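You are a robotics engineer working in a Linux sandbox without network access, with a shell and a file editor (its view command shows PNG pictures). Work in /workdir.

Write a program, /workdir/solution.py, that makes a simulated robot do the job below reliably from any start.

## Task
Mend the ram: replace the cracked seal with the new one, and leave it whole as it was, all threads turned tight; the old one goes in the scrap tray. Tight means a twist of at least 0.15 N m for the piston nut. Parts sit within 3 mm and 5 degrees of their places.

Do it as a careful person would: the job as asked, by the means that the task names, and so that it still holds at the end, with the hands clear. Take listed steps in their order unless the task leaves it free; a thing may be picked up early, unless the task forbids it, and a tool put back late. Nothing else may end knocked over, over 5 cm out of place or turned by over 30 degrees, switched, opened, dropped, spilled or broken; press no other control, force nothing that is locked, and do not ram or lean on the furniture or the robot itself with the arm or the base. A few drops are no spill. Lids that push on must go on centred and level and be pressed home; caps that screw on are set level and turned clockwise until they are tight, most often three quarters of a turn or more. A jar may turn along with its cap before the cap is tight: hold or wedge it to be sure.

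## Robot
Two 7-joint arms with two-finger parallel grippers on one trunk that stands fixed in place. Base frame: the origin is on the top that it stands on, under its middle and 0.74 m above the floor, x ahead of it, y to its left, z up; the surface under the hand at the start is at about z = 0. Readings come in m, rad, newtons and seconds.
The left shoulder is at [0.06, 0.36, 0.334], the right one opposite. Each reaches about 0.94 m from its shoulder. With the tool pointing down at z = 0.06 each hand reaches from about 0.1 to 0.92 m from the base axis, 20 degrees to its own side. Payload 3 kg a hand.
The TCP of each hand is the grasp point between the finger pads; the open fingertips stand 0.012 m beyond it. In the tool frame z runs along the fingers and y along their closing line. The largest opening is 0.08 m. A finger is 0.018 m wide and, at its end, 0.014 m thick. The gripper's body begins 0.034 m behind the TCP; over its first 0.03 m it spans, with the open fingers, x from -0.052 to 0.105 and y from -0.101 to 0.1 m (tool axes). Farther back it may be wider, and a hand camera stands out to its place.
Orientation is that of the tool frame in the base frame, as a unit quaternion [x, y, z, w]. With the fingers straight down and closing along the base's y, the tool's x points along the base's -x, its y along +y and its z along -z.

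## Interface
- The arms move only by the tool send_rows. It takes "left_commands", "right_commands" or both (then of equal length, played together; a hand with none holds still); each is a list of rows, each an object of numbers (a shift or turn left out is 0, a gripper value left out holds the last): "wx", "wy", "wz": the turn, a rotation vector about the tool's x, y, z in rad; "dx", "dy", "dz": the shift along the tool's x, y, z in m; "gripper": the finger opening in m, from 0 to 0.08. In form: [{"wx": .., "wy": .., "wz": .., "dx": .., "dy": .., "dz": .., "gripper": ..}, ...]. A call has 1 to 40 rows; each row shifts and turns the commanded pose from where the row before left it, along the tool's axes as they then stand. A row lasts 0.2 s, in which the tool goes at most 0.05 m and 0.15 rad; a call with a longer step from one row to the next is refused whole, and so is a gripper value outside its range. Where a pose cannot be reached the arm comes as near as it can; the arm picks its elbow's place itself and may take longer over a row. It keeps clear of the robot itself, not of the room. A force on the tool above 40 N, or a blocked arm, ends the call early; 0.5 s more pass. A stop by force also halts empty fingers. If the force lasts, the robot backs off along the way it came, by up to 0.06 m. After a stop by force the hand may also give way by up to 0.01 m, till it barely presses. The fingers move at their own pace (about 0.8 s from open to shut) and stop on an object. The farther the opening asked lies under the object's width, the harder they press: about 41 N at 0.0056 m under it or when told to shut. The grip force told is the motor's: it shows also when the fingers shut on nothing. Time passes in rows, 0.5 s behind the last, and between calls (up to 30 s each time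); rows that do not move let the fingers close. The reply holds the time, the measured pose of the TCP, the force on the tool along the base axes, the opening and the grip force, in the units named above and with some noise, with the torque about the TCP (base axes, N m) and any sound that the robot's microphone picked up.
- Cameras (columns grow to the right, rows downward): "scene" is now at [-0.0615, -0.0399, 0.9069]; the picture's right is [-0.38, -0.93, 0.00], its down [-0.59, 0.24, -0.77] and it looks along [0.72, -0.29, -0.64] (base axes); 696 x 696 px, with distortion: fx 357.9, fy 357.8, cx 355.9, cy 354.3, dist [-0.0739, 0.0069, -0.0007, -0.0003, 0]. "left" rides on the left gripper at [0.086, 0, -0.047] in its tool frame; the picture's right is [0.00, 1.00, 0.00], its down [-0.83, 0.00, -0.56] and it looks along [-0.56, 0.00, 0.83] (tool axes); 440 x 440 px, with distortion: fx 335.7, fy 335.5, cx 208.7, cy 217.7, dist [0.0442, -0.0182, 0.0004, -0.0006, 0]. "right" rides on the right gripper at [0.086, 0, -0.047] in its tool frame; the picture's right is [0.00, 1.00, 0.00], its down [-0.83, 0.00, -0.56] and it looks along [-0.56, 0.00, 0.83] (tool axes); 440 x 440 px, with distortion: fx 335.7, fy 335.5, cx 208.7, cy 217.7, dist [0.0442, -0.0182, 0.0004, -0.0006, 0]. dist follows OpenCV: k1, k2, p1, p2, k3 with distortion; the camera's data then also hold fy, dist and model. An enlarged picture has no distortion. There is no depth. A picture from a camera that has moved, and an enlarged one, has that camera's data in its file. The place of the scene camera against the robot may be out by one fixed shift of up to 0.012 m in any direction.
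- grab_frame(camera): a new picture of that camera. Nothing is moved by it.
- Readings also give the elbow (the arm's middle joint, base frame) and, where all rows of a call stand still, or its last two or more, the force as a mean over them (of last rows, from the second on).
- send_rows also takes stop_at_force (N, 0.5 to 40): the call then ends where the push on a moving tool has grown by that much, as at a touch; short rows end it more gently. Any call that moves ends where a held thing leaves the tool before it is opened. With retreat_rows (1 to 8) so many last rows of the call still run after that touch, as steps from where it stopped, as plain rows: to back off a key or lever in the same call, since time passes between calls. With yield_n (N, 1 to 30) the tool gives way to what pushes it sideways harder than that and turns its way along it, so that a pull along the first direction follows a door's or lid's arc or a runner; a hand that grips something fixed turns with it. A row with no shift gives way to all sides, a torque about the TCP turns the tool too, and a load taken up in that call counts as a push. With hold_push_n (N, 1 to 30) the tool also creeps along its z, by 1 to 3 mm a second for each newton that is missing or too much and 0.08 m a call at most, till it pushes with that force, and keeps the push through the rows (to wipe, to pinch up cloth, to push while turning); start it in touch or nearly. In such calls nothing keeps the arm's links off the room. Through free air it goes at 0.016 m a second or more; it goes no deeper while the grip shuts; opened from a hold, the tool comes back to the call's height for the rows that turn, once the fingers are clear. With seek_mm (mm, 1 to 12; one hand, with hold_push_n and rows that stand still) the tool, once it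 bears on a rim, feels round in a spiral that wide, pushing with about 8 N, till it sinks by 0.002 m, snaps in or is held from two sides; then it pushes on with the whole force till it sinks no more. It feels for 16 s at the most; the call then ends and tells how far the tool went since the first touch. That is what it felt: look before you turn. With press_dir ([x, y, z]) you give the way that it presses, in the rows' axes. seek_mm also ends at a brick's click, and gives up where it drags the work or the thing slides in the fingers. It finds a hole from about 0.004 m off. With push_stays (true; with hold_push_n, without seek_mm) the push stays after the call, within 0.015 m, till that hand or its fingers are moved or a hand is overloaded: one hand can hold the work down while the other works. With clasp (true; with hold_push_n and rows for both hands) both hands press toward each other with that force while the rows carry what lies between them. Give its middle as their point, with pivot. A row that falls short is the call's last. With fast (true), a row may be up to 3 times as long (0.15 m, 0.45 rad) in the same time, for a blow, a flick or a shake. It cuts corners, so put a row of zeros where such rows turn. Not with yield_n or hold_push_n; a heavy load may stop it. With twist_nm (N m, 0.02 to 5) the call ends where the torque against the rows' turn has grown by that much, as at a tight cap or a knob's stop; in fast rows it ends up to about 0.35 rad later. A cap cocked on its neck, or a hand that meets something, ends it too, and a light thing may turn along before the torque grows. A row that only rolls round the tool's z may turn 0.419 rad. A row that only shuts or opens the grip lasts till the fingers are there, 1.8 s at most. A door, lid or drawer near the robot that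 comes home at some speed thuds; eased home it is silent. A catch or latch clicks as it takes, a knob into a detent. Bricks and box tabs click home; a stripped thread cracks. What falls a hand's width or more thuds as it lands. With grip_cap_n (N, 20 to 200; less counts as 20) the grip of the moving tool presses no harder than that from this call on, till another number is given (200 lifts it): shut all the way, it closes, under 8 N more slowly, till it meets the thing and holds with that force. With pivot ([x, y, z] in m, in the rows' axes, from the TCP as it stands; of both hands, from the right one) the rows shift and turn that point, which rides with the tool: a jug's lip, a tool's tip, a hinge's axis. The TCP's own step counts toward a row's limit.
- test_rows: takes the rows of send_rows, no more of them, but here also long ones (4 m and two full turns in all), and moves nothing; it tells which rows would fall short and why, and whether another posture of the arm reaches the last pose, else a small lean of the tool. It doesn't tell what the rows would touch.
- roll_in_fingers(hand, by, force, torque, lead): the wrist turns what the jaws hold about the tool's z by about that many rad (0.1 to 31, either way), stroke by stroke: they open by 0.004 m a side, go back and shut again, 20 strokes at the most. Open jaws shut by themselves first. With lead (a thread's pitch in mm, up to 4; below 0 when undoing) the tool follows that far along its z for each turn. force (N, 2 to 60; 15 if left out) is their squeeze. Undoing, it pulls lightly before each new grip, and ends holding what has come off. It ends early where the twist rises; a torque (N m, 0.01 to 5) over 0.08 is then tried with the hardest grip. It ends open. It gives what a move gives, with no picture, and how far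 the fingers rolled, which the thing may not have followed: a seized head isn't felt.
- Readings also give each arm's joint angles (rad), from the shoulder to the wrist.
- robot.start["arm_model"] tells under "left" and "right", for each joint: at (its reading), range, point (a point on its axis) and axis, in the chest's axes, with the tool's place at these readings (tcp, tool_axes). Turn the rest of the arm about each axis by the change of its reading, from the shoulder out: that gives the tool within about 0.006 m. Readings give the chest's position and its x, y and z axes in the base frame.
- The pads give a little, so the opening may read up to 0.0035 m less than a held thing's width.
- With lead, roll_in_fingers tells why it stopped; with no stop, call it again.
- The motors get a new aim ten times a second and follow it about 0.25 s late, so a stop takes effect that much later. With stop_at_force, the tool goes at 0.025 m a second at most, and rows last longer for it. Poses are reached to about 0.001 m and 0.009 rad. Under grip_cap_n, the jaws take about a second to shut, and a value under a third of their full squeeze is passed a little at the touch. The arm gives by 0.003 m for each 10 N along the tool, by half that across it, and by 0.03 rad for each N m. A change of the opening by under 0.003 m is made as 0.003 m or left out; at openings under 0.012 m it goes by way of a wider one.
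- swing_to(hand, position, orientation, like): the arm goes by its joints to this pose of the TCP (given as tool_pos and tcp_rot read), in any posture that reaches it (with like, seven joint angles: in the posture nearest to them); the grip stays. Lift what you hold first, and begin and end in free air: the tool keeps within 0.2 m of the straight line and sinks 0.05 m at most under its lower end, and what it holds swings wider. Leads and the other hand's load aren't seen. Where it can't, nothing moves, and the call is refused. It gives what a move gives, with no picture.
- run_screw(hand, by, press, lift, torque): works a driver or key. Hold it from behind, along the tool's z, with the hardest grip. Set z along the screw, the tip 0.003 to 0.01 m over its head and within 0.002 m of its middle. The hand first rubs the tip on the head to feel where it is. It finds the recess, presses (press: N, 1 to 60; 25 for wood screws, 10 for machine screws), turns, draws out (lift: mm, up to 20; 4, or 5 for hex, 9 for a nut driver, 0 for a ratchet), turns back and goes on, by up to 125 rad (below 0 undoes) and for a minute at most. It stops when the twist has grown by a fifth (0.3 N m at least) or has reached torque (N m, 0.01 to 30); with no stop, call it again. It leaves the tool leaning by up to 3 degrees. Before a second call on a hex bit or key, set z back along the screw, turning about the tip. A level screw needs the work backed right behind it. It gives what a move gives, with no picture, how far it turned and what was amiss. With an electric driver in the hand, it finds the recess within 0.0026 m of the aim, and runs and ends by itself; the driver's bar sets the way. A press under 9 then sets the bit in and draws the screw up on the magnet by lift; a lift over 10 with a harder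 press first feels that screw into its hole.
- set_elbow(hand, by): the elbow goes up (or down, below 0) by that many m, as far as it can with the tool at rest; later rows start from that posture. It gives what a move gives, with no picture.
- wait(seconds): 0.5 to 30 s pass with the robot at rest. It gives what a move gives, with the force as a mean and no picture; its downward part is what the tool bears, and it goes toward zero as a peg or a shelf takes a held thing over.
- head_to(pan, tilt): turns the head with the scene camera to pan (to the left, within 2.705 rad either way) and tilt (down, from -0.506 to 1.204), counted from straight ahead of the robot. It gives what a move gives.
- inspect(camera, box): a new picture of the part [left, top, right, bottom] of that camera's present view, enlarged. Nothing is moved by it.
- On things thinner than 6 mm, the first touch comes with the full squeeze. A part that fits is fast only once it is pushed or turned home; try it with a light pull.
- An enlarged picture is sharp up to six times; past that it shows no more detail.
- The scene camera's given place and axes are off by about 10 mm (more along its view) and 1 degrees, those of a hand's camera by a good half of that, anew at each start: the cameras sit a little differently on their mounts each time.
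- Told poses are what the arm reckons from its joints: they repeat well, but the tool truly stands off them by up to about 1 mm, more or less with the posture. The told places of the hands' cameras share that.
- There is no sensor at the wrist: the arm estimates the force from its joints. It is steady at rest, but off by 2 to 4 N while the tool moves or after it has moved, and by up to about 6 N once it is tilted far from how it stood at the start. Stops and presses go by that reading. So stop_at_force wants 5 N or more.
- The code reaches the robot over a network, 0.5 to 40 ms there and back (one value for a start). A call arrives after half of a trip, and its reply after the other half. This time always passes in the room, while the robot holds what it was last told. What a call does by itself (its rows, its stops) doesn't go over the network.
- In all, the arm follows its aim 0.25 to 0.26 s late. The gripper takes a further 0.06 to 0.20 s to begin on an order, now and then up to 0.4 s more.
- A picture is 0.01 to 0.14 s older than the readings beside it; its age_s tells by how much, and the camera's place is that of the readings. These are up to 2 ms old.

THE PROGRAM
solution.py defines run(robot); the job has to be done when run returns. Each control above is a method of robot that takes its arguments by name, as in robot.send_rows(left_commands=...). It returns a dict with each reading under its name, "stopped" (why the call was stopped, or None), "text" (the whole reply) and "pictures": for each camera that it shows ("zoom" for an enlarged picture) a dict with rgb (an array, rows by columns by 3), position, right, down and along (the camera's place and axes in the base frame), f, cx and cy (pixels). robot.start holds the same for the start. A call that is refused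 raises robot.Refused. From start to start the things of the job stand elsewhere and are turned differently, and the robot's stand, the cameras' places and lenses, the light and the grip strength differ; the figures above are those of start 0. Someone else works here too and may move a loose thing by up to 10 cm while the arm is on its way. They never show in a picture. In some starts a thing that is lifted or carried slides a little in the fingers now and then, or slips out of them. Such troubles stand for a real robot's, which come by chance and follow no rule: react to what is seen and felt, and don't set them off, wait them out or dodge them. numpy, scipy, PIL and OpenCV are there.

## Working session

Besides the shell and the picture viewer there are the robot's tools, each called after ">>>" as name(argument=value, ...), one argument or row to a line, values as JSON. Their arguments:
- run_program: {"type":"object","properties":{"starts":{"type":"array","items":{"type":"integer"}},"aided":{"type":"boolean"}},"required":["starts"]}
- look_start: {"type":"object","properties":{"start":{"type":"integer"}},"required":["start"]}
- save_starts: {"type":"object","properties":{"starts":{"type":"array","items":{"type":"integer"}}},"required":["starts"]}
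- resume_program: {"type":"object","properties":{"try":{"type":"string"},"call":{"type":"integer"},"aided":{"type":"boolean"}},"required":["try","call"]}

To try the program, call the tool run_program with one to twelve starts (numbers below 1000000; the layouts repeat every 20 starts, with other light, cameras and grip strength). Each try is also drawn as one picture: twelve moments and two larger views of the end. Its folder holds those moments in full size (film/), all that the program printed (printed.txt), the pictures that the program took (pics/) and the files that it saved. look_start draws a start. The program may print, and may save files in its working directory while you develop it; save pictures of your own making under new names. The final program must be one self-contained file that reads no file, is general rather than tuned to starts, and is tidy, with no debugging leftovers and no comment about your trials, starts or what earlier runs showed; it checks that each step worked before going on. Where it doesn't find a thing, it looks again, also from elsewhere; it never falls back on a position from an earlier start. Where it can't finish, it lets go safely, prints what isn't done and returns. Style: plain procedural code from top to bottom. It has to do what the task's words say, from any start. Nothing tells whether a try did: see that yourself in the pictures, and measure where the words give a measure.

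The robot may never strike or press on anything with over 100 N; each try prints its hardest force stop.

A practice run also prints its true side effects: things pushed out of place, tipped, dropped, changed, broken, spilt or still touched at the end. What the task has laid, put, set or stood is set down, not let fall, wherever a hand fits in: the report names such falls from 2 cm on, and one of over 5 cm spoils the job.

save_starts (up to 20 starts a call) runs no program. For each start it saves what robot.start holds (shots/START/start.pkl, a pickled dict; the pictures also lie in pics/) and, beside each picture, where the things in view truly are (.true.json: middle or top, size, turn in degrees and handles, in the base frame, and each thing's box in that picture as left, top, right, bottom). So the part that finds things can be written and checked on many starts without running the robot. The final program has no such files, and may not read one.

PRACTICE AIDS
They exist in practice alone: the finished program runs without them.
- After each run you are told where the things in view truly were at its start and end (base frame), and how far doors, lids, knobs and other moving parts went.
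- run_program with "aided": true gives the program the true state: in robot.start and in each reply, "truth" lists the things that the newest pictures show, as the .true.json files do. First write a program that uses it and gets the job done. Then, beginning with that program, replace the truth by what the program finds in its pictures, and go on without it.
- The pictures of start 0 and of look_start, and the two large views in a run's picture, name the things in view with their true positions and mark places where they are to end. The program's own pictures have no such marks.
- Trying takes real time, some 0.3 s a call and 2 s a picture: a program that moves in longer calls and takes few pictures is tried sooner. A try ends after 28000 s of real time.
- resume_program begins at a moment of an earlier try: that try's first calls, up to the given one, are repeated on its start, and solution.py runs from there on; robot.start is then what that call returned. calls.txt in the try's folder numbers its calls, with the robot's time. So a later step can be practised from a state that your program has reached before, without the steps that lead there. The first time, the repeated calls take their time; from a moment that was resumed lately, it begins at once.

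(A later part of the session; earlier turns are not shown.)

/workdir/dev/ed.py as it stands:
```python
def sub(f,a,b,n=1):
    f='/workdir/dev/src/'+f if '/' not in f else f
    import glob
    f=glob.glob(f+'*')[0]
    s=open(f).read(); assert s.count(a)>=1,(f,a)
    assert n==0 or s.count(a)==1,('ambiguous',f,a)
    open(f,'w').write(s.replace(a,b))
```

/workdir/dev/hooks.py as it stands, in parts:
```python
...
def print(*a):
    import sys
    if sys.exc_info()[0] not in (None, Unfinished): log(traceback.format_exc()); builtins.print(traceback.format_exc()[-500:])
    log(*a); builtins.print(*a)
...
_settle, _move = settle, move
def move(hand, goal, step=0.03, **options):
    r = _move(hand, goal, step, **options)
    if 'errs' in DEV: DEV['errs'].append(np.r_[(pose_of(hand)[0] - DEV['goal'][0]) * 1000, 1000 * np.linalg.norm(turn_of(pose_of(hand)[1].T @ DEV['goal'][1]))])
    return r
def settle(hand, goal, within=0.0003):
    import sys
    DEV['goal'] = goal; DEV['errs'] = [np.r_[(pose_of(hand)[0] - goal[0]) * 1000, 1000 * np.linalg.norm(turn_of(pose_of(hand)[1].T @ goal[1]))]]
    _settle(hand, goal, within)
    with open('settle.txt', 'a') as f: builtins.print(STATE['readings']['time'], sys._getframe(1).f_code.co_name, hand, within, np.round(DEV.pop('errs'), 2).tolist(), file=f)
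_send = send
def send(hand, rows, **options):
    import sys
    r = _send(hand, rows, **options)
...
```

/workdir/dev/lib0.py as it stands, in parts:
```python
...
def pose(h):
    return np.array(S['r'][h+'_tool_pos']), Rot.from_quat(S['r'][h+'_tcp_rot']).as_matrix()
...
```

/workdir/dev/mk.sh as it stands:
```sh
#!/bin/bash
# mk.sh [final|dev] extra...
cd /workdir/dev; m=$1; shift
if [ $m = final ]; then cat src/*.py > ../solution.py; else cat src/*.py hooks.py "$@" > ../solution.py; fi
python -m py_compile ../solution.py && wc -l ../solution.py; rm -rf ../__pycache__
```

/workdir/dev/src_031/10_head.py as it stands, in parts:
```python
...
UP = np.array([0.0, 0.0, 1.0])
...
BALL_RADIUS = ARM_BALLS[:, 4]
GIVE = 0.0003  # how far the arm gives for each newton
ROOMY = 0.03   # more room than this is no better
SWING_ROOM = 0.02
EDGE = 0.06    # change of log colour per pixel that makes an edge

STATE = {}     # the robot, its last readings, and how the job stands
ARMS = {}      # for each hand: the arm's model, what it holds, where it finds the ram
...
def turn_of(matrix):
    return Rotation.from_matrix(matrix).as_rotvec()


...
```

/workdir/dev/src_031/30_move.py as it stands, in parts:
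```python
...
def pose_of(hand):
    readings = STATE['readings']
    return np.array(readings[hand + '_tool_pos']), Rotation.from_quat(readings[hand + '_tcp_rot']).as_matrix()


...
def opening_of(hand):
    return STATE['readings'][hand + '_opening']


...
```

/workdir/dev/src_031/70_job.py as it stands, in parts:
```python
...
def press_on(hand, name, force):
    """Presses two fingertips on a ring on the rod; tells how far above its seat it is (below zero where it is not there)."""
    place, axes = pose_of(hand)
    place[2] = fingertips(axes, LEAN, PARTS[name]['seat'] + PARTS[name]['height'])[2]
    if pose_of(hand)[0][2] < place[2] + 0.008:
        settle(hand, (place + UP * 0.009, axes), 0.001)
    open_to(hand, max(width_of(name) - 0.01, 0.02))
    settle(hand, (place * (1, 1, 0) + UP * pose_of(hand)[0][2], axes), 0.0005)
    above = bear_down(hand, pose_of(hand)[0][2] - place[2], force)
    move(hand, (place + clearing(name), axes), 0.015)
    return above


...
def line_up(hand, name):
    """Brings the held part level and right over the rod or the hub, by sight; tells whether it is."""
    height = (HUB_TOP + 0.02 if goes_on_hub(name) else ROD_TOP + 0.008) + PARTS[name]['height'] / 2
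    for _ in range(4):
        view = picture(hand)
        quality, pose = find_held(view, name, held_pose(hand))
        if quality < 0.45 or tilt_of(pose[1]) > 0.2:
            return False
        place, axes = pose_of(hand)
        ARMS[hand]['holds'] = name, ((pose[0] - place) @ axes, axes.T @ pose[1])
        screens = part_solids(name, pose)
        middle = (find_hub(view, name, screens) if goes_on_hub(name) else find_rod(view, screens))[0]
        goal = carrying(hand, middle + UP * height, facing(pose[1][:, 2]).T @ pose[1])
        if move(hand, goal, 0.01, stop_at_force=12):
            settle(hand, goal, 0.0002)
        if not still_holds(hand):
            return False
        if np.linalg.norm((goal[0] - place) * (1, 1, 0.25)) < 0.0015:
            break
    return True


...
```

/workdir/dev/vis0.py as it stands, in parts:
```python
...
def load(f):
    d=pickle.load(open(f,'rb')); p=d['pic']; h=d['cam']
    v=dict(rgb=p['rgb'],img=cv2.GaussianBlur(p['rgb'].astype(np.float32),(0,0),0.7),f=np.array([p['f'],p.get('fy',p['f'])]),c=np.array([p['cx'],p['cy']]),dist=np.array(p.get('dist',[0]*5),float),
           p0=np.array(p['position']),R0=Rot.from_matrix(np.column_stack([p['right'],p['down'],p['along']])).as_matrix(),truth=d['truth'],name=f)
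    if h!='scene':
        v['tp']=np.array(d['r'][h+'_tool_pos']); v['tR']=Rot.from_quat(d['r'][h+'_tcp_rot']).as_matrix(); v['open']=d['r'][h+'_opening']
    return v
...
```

```bash
cd /workdir && dev/mk.sh final && python - <<'E'
import pickle,glob,numpy as np
np.set_printoptions(precision=1,suppress=True,linewidth=220)
o=pickle.load(open(sorted(glob.glob('runs/*/steps.pkl'))[-1],'rb'))
for k,a in o.items():
    print(k); d=(a-a[0])*1000
    for i in range(6): print('  ',' '.join('%4.1f'%x for x in d[:,i]))
a=o['small1']; d=(a-a[0])*1000
for i in range(6,13): print('  ',' '.join('%4.0f'%x for x in d[:,i]))
E
```

```text
2130 ../solution.py
small0
    0.0  0.0  0.0  0.0  0.0  1.1  1.1  1.5  1.5  1.5  1.5  1.5  1.5  1.5  2.2  2.2  2.2  2.7  2.7  2.7  3.5  3.5  3.5  3.5  2.7  2.3  2.3  2.3  2.3  2.3  2.3  2.3  0.8  0.8  0.8  0.8  0.8  0.8  0.8  0.8  0.3
    0.0 -0.7 -0.7 -0.7 -0.7 -0.9 -0.9  0.0 -0.1 -0.1 -0.1 -0.1 -0.1 -0.1  0.0  0.0  0.0  0.8  0.7  0.7  0.1  0.1  0.1  0.1  0.7 -0.2 -0.1 -0.1 -0.1 -0.1 -0.1 -0.1 -0.5 -0.5 -0.5 -0.5 -0.5 -0.5 -0.5 -0.5 -1.4
    0.0 -0.7 -0.6 -0.6 -0.6 -0.9 -0.9 -1.0 -1.0 -1.0 -1.0 -1.0 -1.0 -1.0 -0.7 -0.7 -0.7 -0.8 -0.8 -0.8 -0.8 -0.8 -0.8 -0.8 -0.9 -0.9 -0.8 -0.9 -0.9 -0.9 -0.9 -0.9 -1.0 -1.0 -1.0 -1.0 -1.0 -1.0 -1.0 -1.0 -1.1
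    0.0  0.0  0.0  0.0  0.0  0.0  0.0  0.0  0.0  0.0  0.0  0.0  0.0  0.0  0.0  0.0  0.0  0.0  0.0  0.0  0.0  0.0  0.0  0.0  0.0  0.0  0.0  0.0  0.0  0.0  0.0  0.0  0.0  0.0  0.0  0.0  0.0  0.0  0.0  0.0  0.0
    0.0  0.0  0.0  0.0  0.0  0.0  0.0  0.0  0.0  0.0  0.0  0.0  0.0  0.0  0.0  0.0  0.0  0.0  0.0  0.0  0.0  0.0  0.0  0.0  0.0  0.0  0.0  0.0  0.0  0.0  0.0  0.0  0.0  0.0  0.0  0.0  0.0  0.0  0.0  0.0  0.0
    0.0  0.0  0.0  0.0  0.0  0.0  0.0  0.0  0.0  0.0  0.0  0.0  0.0  0.0  0.0  0.0  0.0  0.0  0.0  0.0  0.0  0.0  0.0  0.0  0.0  0.0  0.0  0.0  0.0  0.0  0.0  0.0  0.0  0.0  0.0  0.0  0.0  0.0  0.0  0.0  0.0
small1
    0.0  0.0 -0.4 -0.4 -0.4 -0.4 -0.4 -0.4  0.2  0.2  0.2  0.2  0.2  0.9  0.9  0.9  0.9  0.8  0.5  0.4  0.4  0.4  0.4  0.4  1.1  1.1  1.1  0.4  0.4  0.5  0.4  0.5 -0.1 -0.1 -0.1 -0.1 -0.1 -0.7 -0.7 -0.7  0.2
    0.0  0.0  1.6  1.6  1.6  1.6  1.6  1.6  2.4  2.3  2.3  2.3  2.3  3.2  3.2  3.2  3.2  3.2  4.7  4.7  4.7  4.7  4.7  4.7  3.7  3.7  3.7  2.9  2.9  2.9  2.9  2.9  2.2  2.3  2.2  2.2  2.2  1.0  1.1  1.1  0.9
    0.0  0.1  0.0 -0.1  0.0 -0.1 -0.1 -0.1  0.1  0.1  0.1  0.1  0.1  0.1  0.1  0.1  0.1  0.1  0.0 -0.1 -0.1 -0.1 -0.1 -0.1  0.0  0.1  0.0  0.1  0.1  0.1  0.1  0.1  0.0  0.0  0.0  0.0  0.0 -0.2 -0.1 -0.2  0.2
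    0.0  0.0  0.0  0.0  0.0  0.0  0.0  0.0  0.0  0.0  0.0  0.0  0.0  0.0  0.0  0.0  0.0  0.0  0.0  0.0  0.0  0.0  0.0  0.0  0.0  0.0  0.0  0.0  0.0  0.0  0.0  0.0  0.0  0.0  0.0  0.0  0.0  0.0  0.0  0.0  0.0
    0.0  0.0  0.0  0.0  0.0  0.0  0.0  0.0  0.0  0.0  0.0  0.0  0.0  0.0  0.0  0.0  0.0  0.0  0.0  0.0  0.0  0.0  0.0  0.0  0.0  0.0  0.0  0.0  0.0  0.0  0.0  0.0  0.0  0.0  0.0  0.0  0.0  0.0  0.0  0.0  0.0
    0.0  0.0  0.0  0.0  0.0  0.0  0.0  0.0  0.0  0.0  0.0  0.0  0.0  0.0  0.0  0.0  0.0  0.0  0.0  0.0  0.0  0.0  0.0  0.0  0.0  0.0  0.0  0.0  0.0  0.0  0.0  0.0  0.0  0.0  0.0  0.0  0.0  0.0  0.0  0.0  0.0
small2
    0.0  0.0  0.0 -0.2 -0.2 -0.2 -0.2 -0.2 -0.2 -0.2  0.0  0.0  0.0  0.0  0.0  0.0  0.0  0.0  0.0  0.0  0.0  0.0  0.0  0.0  0.0  0.0  0.0  0.0  0.0  0.0  0.0  0.0  0.0 -0.1 -0.1 -0.1 -0.1 -0.1 -0.1 -0.1 -0.1
    0.0  0.0  0.0  0.0  0.0  0.0  0.0  0.0  0.0  0.0 -0.1 -0.1 -0.1 -0.1 -0.1 -0.1 -0.1 -0.1 -0.1 -0.1 -0.1 -0.1 -0.1 -0.1 -0.1 -0.1  0.0  0.0  0.0  0.0  0.0  0.0  0.0 -0.2 -0.2 -0.2 -0.2 -0.2 -0.2 -0.2 -0.2
    0.0  0.0  0.0  1.0  1.0  0.9  1.0  1.0  1.0  1.0  1.8  1.7  1.7  1.7  1.7  1.7  1.7  2.8  2.8  2.8  2.8  2.8  2.8  2.8  2.8  2.8  1.5  1.6  1.5  1.5  1.6  1.6  1.6  0.8  0.8  0.8  0.8  0.8  0.8  0.8  0.8
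    0.0  0.0  0.0  0.0  0.0  0.0  0.0  0.0  0.0  0.0  0.0  0.0  0.0  0.0  0.0  0.0  0.0  0.0  0.0  0.0  0.0  0.0  0.0  0.0  0.0  0.0  0.0  0.0  0.0  0.0  0.0  0.0  0.0  0.0  0.0  0.0  0.0  0.0  0.0  0.0  0.0
    0.0  0.0  0.0  0.0  0.0  0.0  0.0  0.0  0.0  0.0  0.0  0.0  0.0  0.0  0.0  0.0  0.0  0.0  0.0  0.0  0.0  0.0  0.0  0.0  0.0  0.0  0.0  0.0  0.0  0.0  0.0  0.0  0.0  0.0  0.0  0.0  0.0  0.0  0.0  0.0  0.0
    0.0  0.0  0.0  0.0  0.0  0.0  0.0  0.0  0.0  0.0  0.0  0.0  0.0  0.0  0.0  0.0  0.0  0.0  0.0  0.0  0.0  0.0  0.0  0.0  0.0  0.0  0.0  0.0  0.0  0.0  0.0  0.0  0.0  0.0  0.0  0.0  0.0  0.0  0.0  0.0  0.0
down
    0.0  0.0 -0.1  0.0 -0.1  0.0  0.0  0.0 -0.1  0.0  0.1  0.2  0.2  1.1  1.1  1.2  0.6  0.4  0.5  0.8  0.6  0.4  0.4  0.7  0.5 -0.1  0.1 -0.8 -0.8 -0.6 -0.6
    0.0  0.2  0.2  0.1  0.2  0.1  0.0  0.0  0.1 -0.1  0.0  0.0  0.1 -0.5 -0.6 -0.7 -0.1 -0.1 -0.1 -0.1  0.0  0.2  0.0 -0.2  0.2 -0.7 -0.7 -0.3 -0.4  0.1 -0.2
    0.0 -4.4 -8.6 -12.5 -16.5 -20.6 -24.3 -28.2 -32.9 -36.3 -40.0 -44.6 -48.1 -52.3 -56.4 -59.9 -56.5 -52.1 -48.5 -44.7 -40.5 -36.8 -32.8 -28.3 -24.9 -20.7 -16.6 -12.8 -8.9 -4.9 -0.6
    0.0  0.0  0.0  0.0  0.0  0.0  0.0  0.0  0.0  0.0  0.0  0.0  0.0  0.0  0.0  0.0  0.0  0.0  0.0  0.0  0.0  0.0  0.0  0.0  0.0  0.0  0.0  0.0  0.0  0.0  0.0
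    0.0  0.0  0.0  0.0  0.0  0.0  0.0  0.0  0.0  0.0  0.0  0.0  0.0  0.0  0.0  0.0  0.0  0.0  0.0  0.0  0.0  0.0  0.0  0.0  0.0  0.0  0.0  0.0  0.0  0.0  0.0
    0.0  0.0  0.0  0.0  0.0  0.0  0.0  0.0  0.0  0.0  0.0  0.0  0.0  0.0  0.0  0.0  0.0  0.0  0.0  0.0  0.0  0.0  0.0  0.0  0.0  0.0  0.0  0.0  0.0  0.0  0.0
still
    0.0  0.0  0.0  0.0  0.0
    0.0  0.0  0.0  0.0  0.0
    0.0  0.1  0.1  0.1  0.1
    0.0  0.0  0.0  0.0  0.0
    0.0  0.0  0.0  0.0  0.0
    0.0  0.0  0.0  0.0  0.0
      0    0   -2   -2   -2   -2   -2   -2   -2   -2   -2   -2   -2   -4   -4   -4   -4   -4   -5   -5   -5   -5   -5   -5   -5   -5   -5   -4   -4   -4   -4   -4   -2   -2   -2   -2   -2   -2   -2   -2    0
      0    0   -5   -5   -5   -5   -5   -5   -5   -5   -5   -5   -5   -7   -7   -7   -7   -7  -12  -12  -12  -12  -12  -12   -8   -8   -8   -7   -7   -7   -7   -7   -5   -5   -5   -5   -5   -5   -5   -5   -1
      0   -1   -1   -1   -1   -1   -1   -1   -1   -1   -1   -1   -1   -1   -1   -1   -1   -1   -3   -3   -3   -3   -3   -3   -1   -1   -1   -1   -1   -1   -1   -1   -1   -1   -1   -1   -1    0    0    0    0
      0    0    9    7    7    7    7    7    9    9    9    9    9   11   11   11   11   11   18   18   18   18   18   18   13   13   13   11   11   11   11   11    9    9    9    9    9    9    9    9    4
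      0    0    0    0    0    0    0    0   -2   -2   -2   -2   -2   -2   -2   -2   -2   -2   -2   -2   -2   -2   -2   -2   -2   -2   -2   -2   -2   -2   -2   -2   -2   -2   -2   -2   -2    0    0    0    0
      0    0   -2   -2   -2   -2   -2   -2    0    0    0    0    0    0    0    0    0    0   -2   -2   -2   -2   -2   -2    0    0    0   -2   -2   -2   -2   -2   -2   -2   -2   -2   -2   -2   -2   -2    0
      0    0   -1   -1   -1   -1   -1   -1   -3   -3   -3   -3   -3   -5   -5   -5   -5   -5   -8   -8   -8   -8   -8   -8   -7   -7   -7   -5   -5   -5   -5   -5   -3   -3   -3   -3   -3   -1   -1   -1    0
```

```bash
cd /workdir && python - <<'E'
exec(open('/workdir/dev/ed.py').read())
sub('30','''def settle(hand, goal, within=0.0003):
    """Takes out what the arm falls short of a pose."""
    for _ in range(4):
        place, axes = pose_of(hand)
        if np.linalg.norm(goal[0] - place) < within and np.linalg.norm(turn_of(axes.T @ goal[1])) < 0.012:
            break
        move(hand, goal, 0.01)
''','''def settle(hand, goal):
    """Takes out what the arm falls short of a pose, across, in height and in turn, as far as its least step allows."""
    for within in LEAST_STEP * np.array([0.5, 0.5, 0.55, 0.6, 0.7, 0.8]):
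        place, axes = pose_of(hand)
        miss = goal[0] - place
        miss *= np.hypot(miss, (miss[1], miss[0], 0)) > within
        askew = np.linalg.norm(turn_of(axes.T @ goal[1])) > 0.012
        if not (miss.any() or askew):
            break
        move(hand, (place + miss, goal[1] if askew else axes), 0.01)
''')
sub('10','''GIVE = 0.0003  # how far the arm gives for each newton
ROOMY = 0.03   # more room than this is no better
SWING_ROOM = 0.02
EDGE = 0.06    # change of log colour per pixel that makes an edge
''','''GIVE = 0.0003       # how far the arm gives for each newton
LEAST_STEP = 0.001  # how finely it reaches a place
ROOMY = 0.03        # more room than this is no better
SWING_ROOM = 0.02   # the room that a swing by the joints needs
EDGE = 0.06         # change of log colour per pixel that makes an edge
''')
sub('70','settle(hand, (place + UP * 0.009, axes), 0.001)','settle(hand, (place + UP * 0.009, axes))')
sub('70','pose_of(hand)[0][2], axes), 0.0005)','pose_of(hand)[0][2], axes))')
sub('70','settle(hand, goal, 0.0002)','settle(hand, goal)')
s=open('/workdir/dev/hooks.py').read()
s=s.replace('def settle(hand, goal, within=0.0003):','def settle(hand, goal, within=0):').replace('_settle(hand, goal, within)','_settle(hand, goal)')
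s+='''_tighten = tighten
def tighten(hand):
    with open('tighten.txt', 'a') as f: builtins.print(STATE['readings']['time'], hand, STATE['readings'][hand + '_wrist_torque'], opening_of(hand), STATE['readings'][hand + '_grasp_force'], file=f)
    return _tighten(hand)
_open_to = open_to
def open_to(hand, opening):
    import sys
    _open_to(hand, opening)
    if sys._getframe(1).f_code.co_name == 'screw_tight':
        with open('tighten.txt', 'a') as f: builtins.print(STATE['readings']['time'], hand, STATE['readings'][hand + '_wrist_torque'], 'open', 0, file=f)
'''
open('/workdir/dev/hooks.py','w').write(s)
E
grep -n 'settle(' dev/src/*.py; python - <<'E'
import numpy as np
rng=np.random.default_rng(0)
def sim(new):
    g=rng.uniform(0,1,2); c=g+rng.uniform(-.5,.5,2)+rng.normal(0,.25,2); cell=None;n=0
    def meas():
        nonlocal cell,m
        if cell is None or (np.round(c)!=cell).any(): cell=np.round(c); m=cell+rng.normal(0,.13,2)
        return m
    m=None
    for w in ([.5,.5,.55,.6,.7,.8] if new else [.15]*4):
        e=g-meas()
        if np.linalg.norm(e)<=w: break
        c=c+e;n+=1
    a=np.linalg.norm(g-meas()); c=c+rng.normal(0,.08,2)
    return a,np.linalg.norm(g-meas()),n
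for new in (0,1):
    r=np.array([sim(new) for _ in range(5000)]); print(np.percentile(r[:,0],[50,75,90,97,99.5]).round(2),np.percentile(r[:,1],[50,75,90,97,99.5]).round(2),r[:,2].mean())
E
dev/mk.sh dev x_drop.py
```

```text
dev/src/30_move.py:70:def settle(hand, goal):
dev/src/60_handle.py:123:        settle(hand, grip)
dev/src/70_job.py:57:        settle(hand, (place + UP * 0.009, axes))
dev/src/70_job.py:59:    settle(hand, (place * (1, 1, 0) + UP * pose_of(hand)[0][2], axes))
dev/src/70_job.py:205:        settle(holder, holding['pose'])
dev/src/70_job.py:321:            settle(hand, goal)
[0.51 0.73 0.93 1.09 1.31] [0.53 0.75 0.95 1.12 1.34] 3.7354
[0.39 0.47 0.54 0.65 0.77] [0.4  0.49 0.65 0.99 1.28] 1.4074
2282 ../solution.py
```

```bash
cd /workdir && ls dev dev/src && cat dev/mk.sh && diff -ru dev/src_031 dev/src
```

```text
dev:
askew.pkl
ba.py
ba_data.pkl
ba_mounts.pkl
cal0.pkl
cal1.pkl
cal10.pkl
cal11.pkl
cal12.pkl
cal13.pkl
cal14.pkl
cal15.pkl
cal16.pkl
cal17.pkl
cal18.pkl
cal19.pkl
cal2.pkl
cal3.pkl
cal4.pkl
cal5.pkl
cal6.pkl
cal7.pkl
cal8.pkl
cal9.pkl
calbak
e1.py
e2.py
e3.py
e4.py
e5.py
e6.py
e7.py
e8.py
ed.py
ev.sh
hooks.py
kin.py
lg.sh
lib0.py
lib1.py
mk.sh
off.py
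pairs.pkl
seal0.pkl
seal1.pkl
seal10.pkl
seal11.pkl
seal12.pkl
seal13.pkl
seal14.pkl
seal15.pkl
seal16.pkl
seal17.pkl
seal18.pkl
seal19.pkl
seal2.pkl
seal3.pkl
seal4.pkl
seal5.pkl
seal6.pkl
seal7.pkl
seal8.pkl
seal9.pkl
sl.sh
src
src_022
src_023
src_024
src_025
src_027
src_030
src_031
t1.py
t10.py
t11.py
t12.py
t13.py
t14.py
t15.py
t16.py
t17.py
t18.py
t2.py
t20.py
t21.py
t22.py
t23.py
t3.py
t30.py
t31.py
t32.py
t33.py
t34.py
t35.py
t36.py
t37.py
t38.py
t39.py
t4.py
t40.py
t41.py
t42.py
t43.py
t5.py
t50.py
t51.py
t52.py
t53.py
t6.py
t60.py
t61.py
t7.py
t8.py
t9.py
vis0.py
x_body.py
x_drop.py
x_nut.py
x_tmp.py
x_truth.py

dev/src:
10_head.py
20_arm.py
30_move.py
40_see.py
50_find.py
60_handle.py
70_job.py
#!/bin/bash
# mk.sh [final|dev] extra...
cd /workdir/dev; m=$1; shift
if [ $m = final ]; then cat src/*.py > ../solution.py; else cat src/*.py hooks.py "$@" > ../solution.py; fi
python -m py_compile ../solution.py && wc -l ../solution.py; rm -rf ../__pycache__
diff -ru dev/src_031/10_head.py dev/src/10_head.py
--- dev/src_031/10_head.py	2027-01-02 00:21:30.881109226 +0000
+++ dev/src/10_head.py	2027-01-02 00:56:27.678371631 +0000
@@ -56,10 +56,11 @@
     (7, -0.088, 0.04, 0.9, 0.022), (7, -0.088, -0.04, 0.9, 0.022)])
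 BALL_LINK = ARM_BALLS[:, 0].astype(int)
 BALL_RADIUS = ARM_BALLS[:, 4]
-GIVE = 0.0003  # how far the arm gives for each newton
-ROOMY = 0.03   # more room than this is no better
-SWING_ROOM = 0.02
-EDGE = 0.06    # change of log colour per pixel that makes an edge
+GIVE = 0.0003       # how far the arm gives for each newton
+LEAST_STEP = 0.001  # how finely it reaches a place
+ROOMY = 0.03        # more room than this is no better
+SWING_ROOM = 0.02   # the room that a swing by the joints needs
+EDGE = 0.06         # change of log colour per pixel that makes an edge
 
 STATE = {}     # the robot, its last readings, and how the job stands
 ARMS = {}      # for each hand: the arm's model, what it holds, where it finds the ram
diff -ru dev/src_031/30_move.py dev/src/30_move.py
--- dev/src_031/30_move.py	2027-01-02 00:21:30.880877986 +0000
+++ dev/src/30_move.py	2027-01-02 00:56:27.677713611 +0000
@@ -67,13 +67,16 @@
     return move(hand, shifted(pose_of(hand), UP * height), step, **options)
 
 
-def settle(hand, goal, within=0.0003):
-    """Takes out what the arm falls short of a pose."""
-    for _ in range(4):
+def settle(hand, goal):
+    """Takes out what the arm falls short of a pose, across, in height and in turn, as far as its least step allows."""
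+    for within in LEAST_STEP * np.array([0.5, 0.5, 0.55, 0.6, 0.7, 0.8]):
         place, axes = pose_of(hand)
-        if np.linalg.norm(goal[0] - place) < within and np.linalg.norm(turn_of(axes.T @ goal[1])) < 0.012:
+        miss = goal[0] - place
+        miss *= np.hypot(miss, (miss[1], miss[0], 0)) > within
+        askew = np.linalg.norm(turn_of(axes.T @ goal[1])) > 0.012
+        if not (miss.any() or askew):
             break
-        move(hand, goal, 0.01)
+        move(hand, (place + miss, goal[1] if askew else axes), 0.01)
 
 
 def unwind(hand, joints):
diff -ru dev/src_031/70_job.py dev/src/70_job.py
--- dev/src_031/70_job.py	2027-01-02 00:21:30.881184936 +0000
+++ dev/src/70_job.py	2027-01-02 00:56:27.679486552 +0000
@@ -54,9 +54,9 @@
     place, axes = pose_of(hand)
     place[2] = fingertips(axes, LEAN, PARTS[name]['seat'] + PARTS[name]['height'])[2]
     if pose_of(hand)[0][2] < place[2] + 0.008:
-        settle(hand, (place + UP * 0.009, axes), 0.001)
+        settle(hand, (place + UP * 0.009, axes))
     open_to(hand, max(width_of(name) - 0.01, 0.02))
-    settle(hand, (place * (1, 1, 0) + UP * pose_of(hand)[0][2], axes), 0.0005)
+    settle(hand, (place * (1, 1, 0) + UP * pose_of(hand)[0][2], axes))
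     above = bear_down(hand, pose_of(hand)[0][2] - place[2], force)
     move(hand, (place + clearing(name), axes), 0.015)
     return above
@@ -318,7 +318,7 @@
         middle = (find_hub(view, name, screens) if goes_on_hub(name) else find_rod(view, screens))[0]
         goal = carrying(hand, middle + UP * height, facing(pose[1][:, 2]).T @ pose[1])
         if move(hand, goal, 0.01, stop_at_force=12):
-            settle(hand, goal, 0.0002)
+            settle(hand, goal)
         if not still_holds(hand):
             return False
         if np.linalg.norm((goal[0] - place) * (1, 1, 0.25)) < 0.0015:
```

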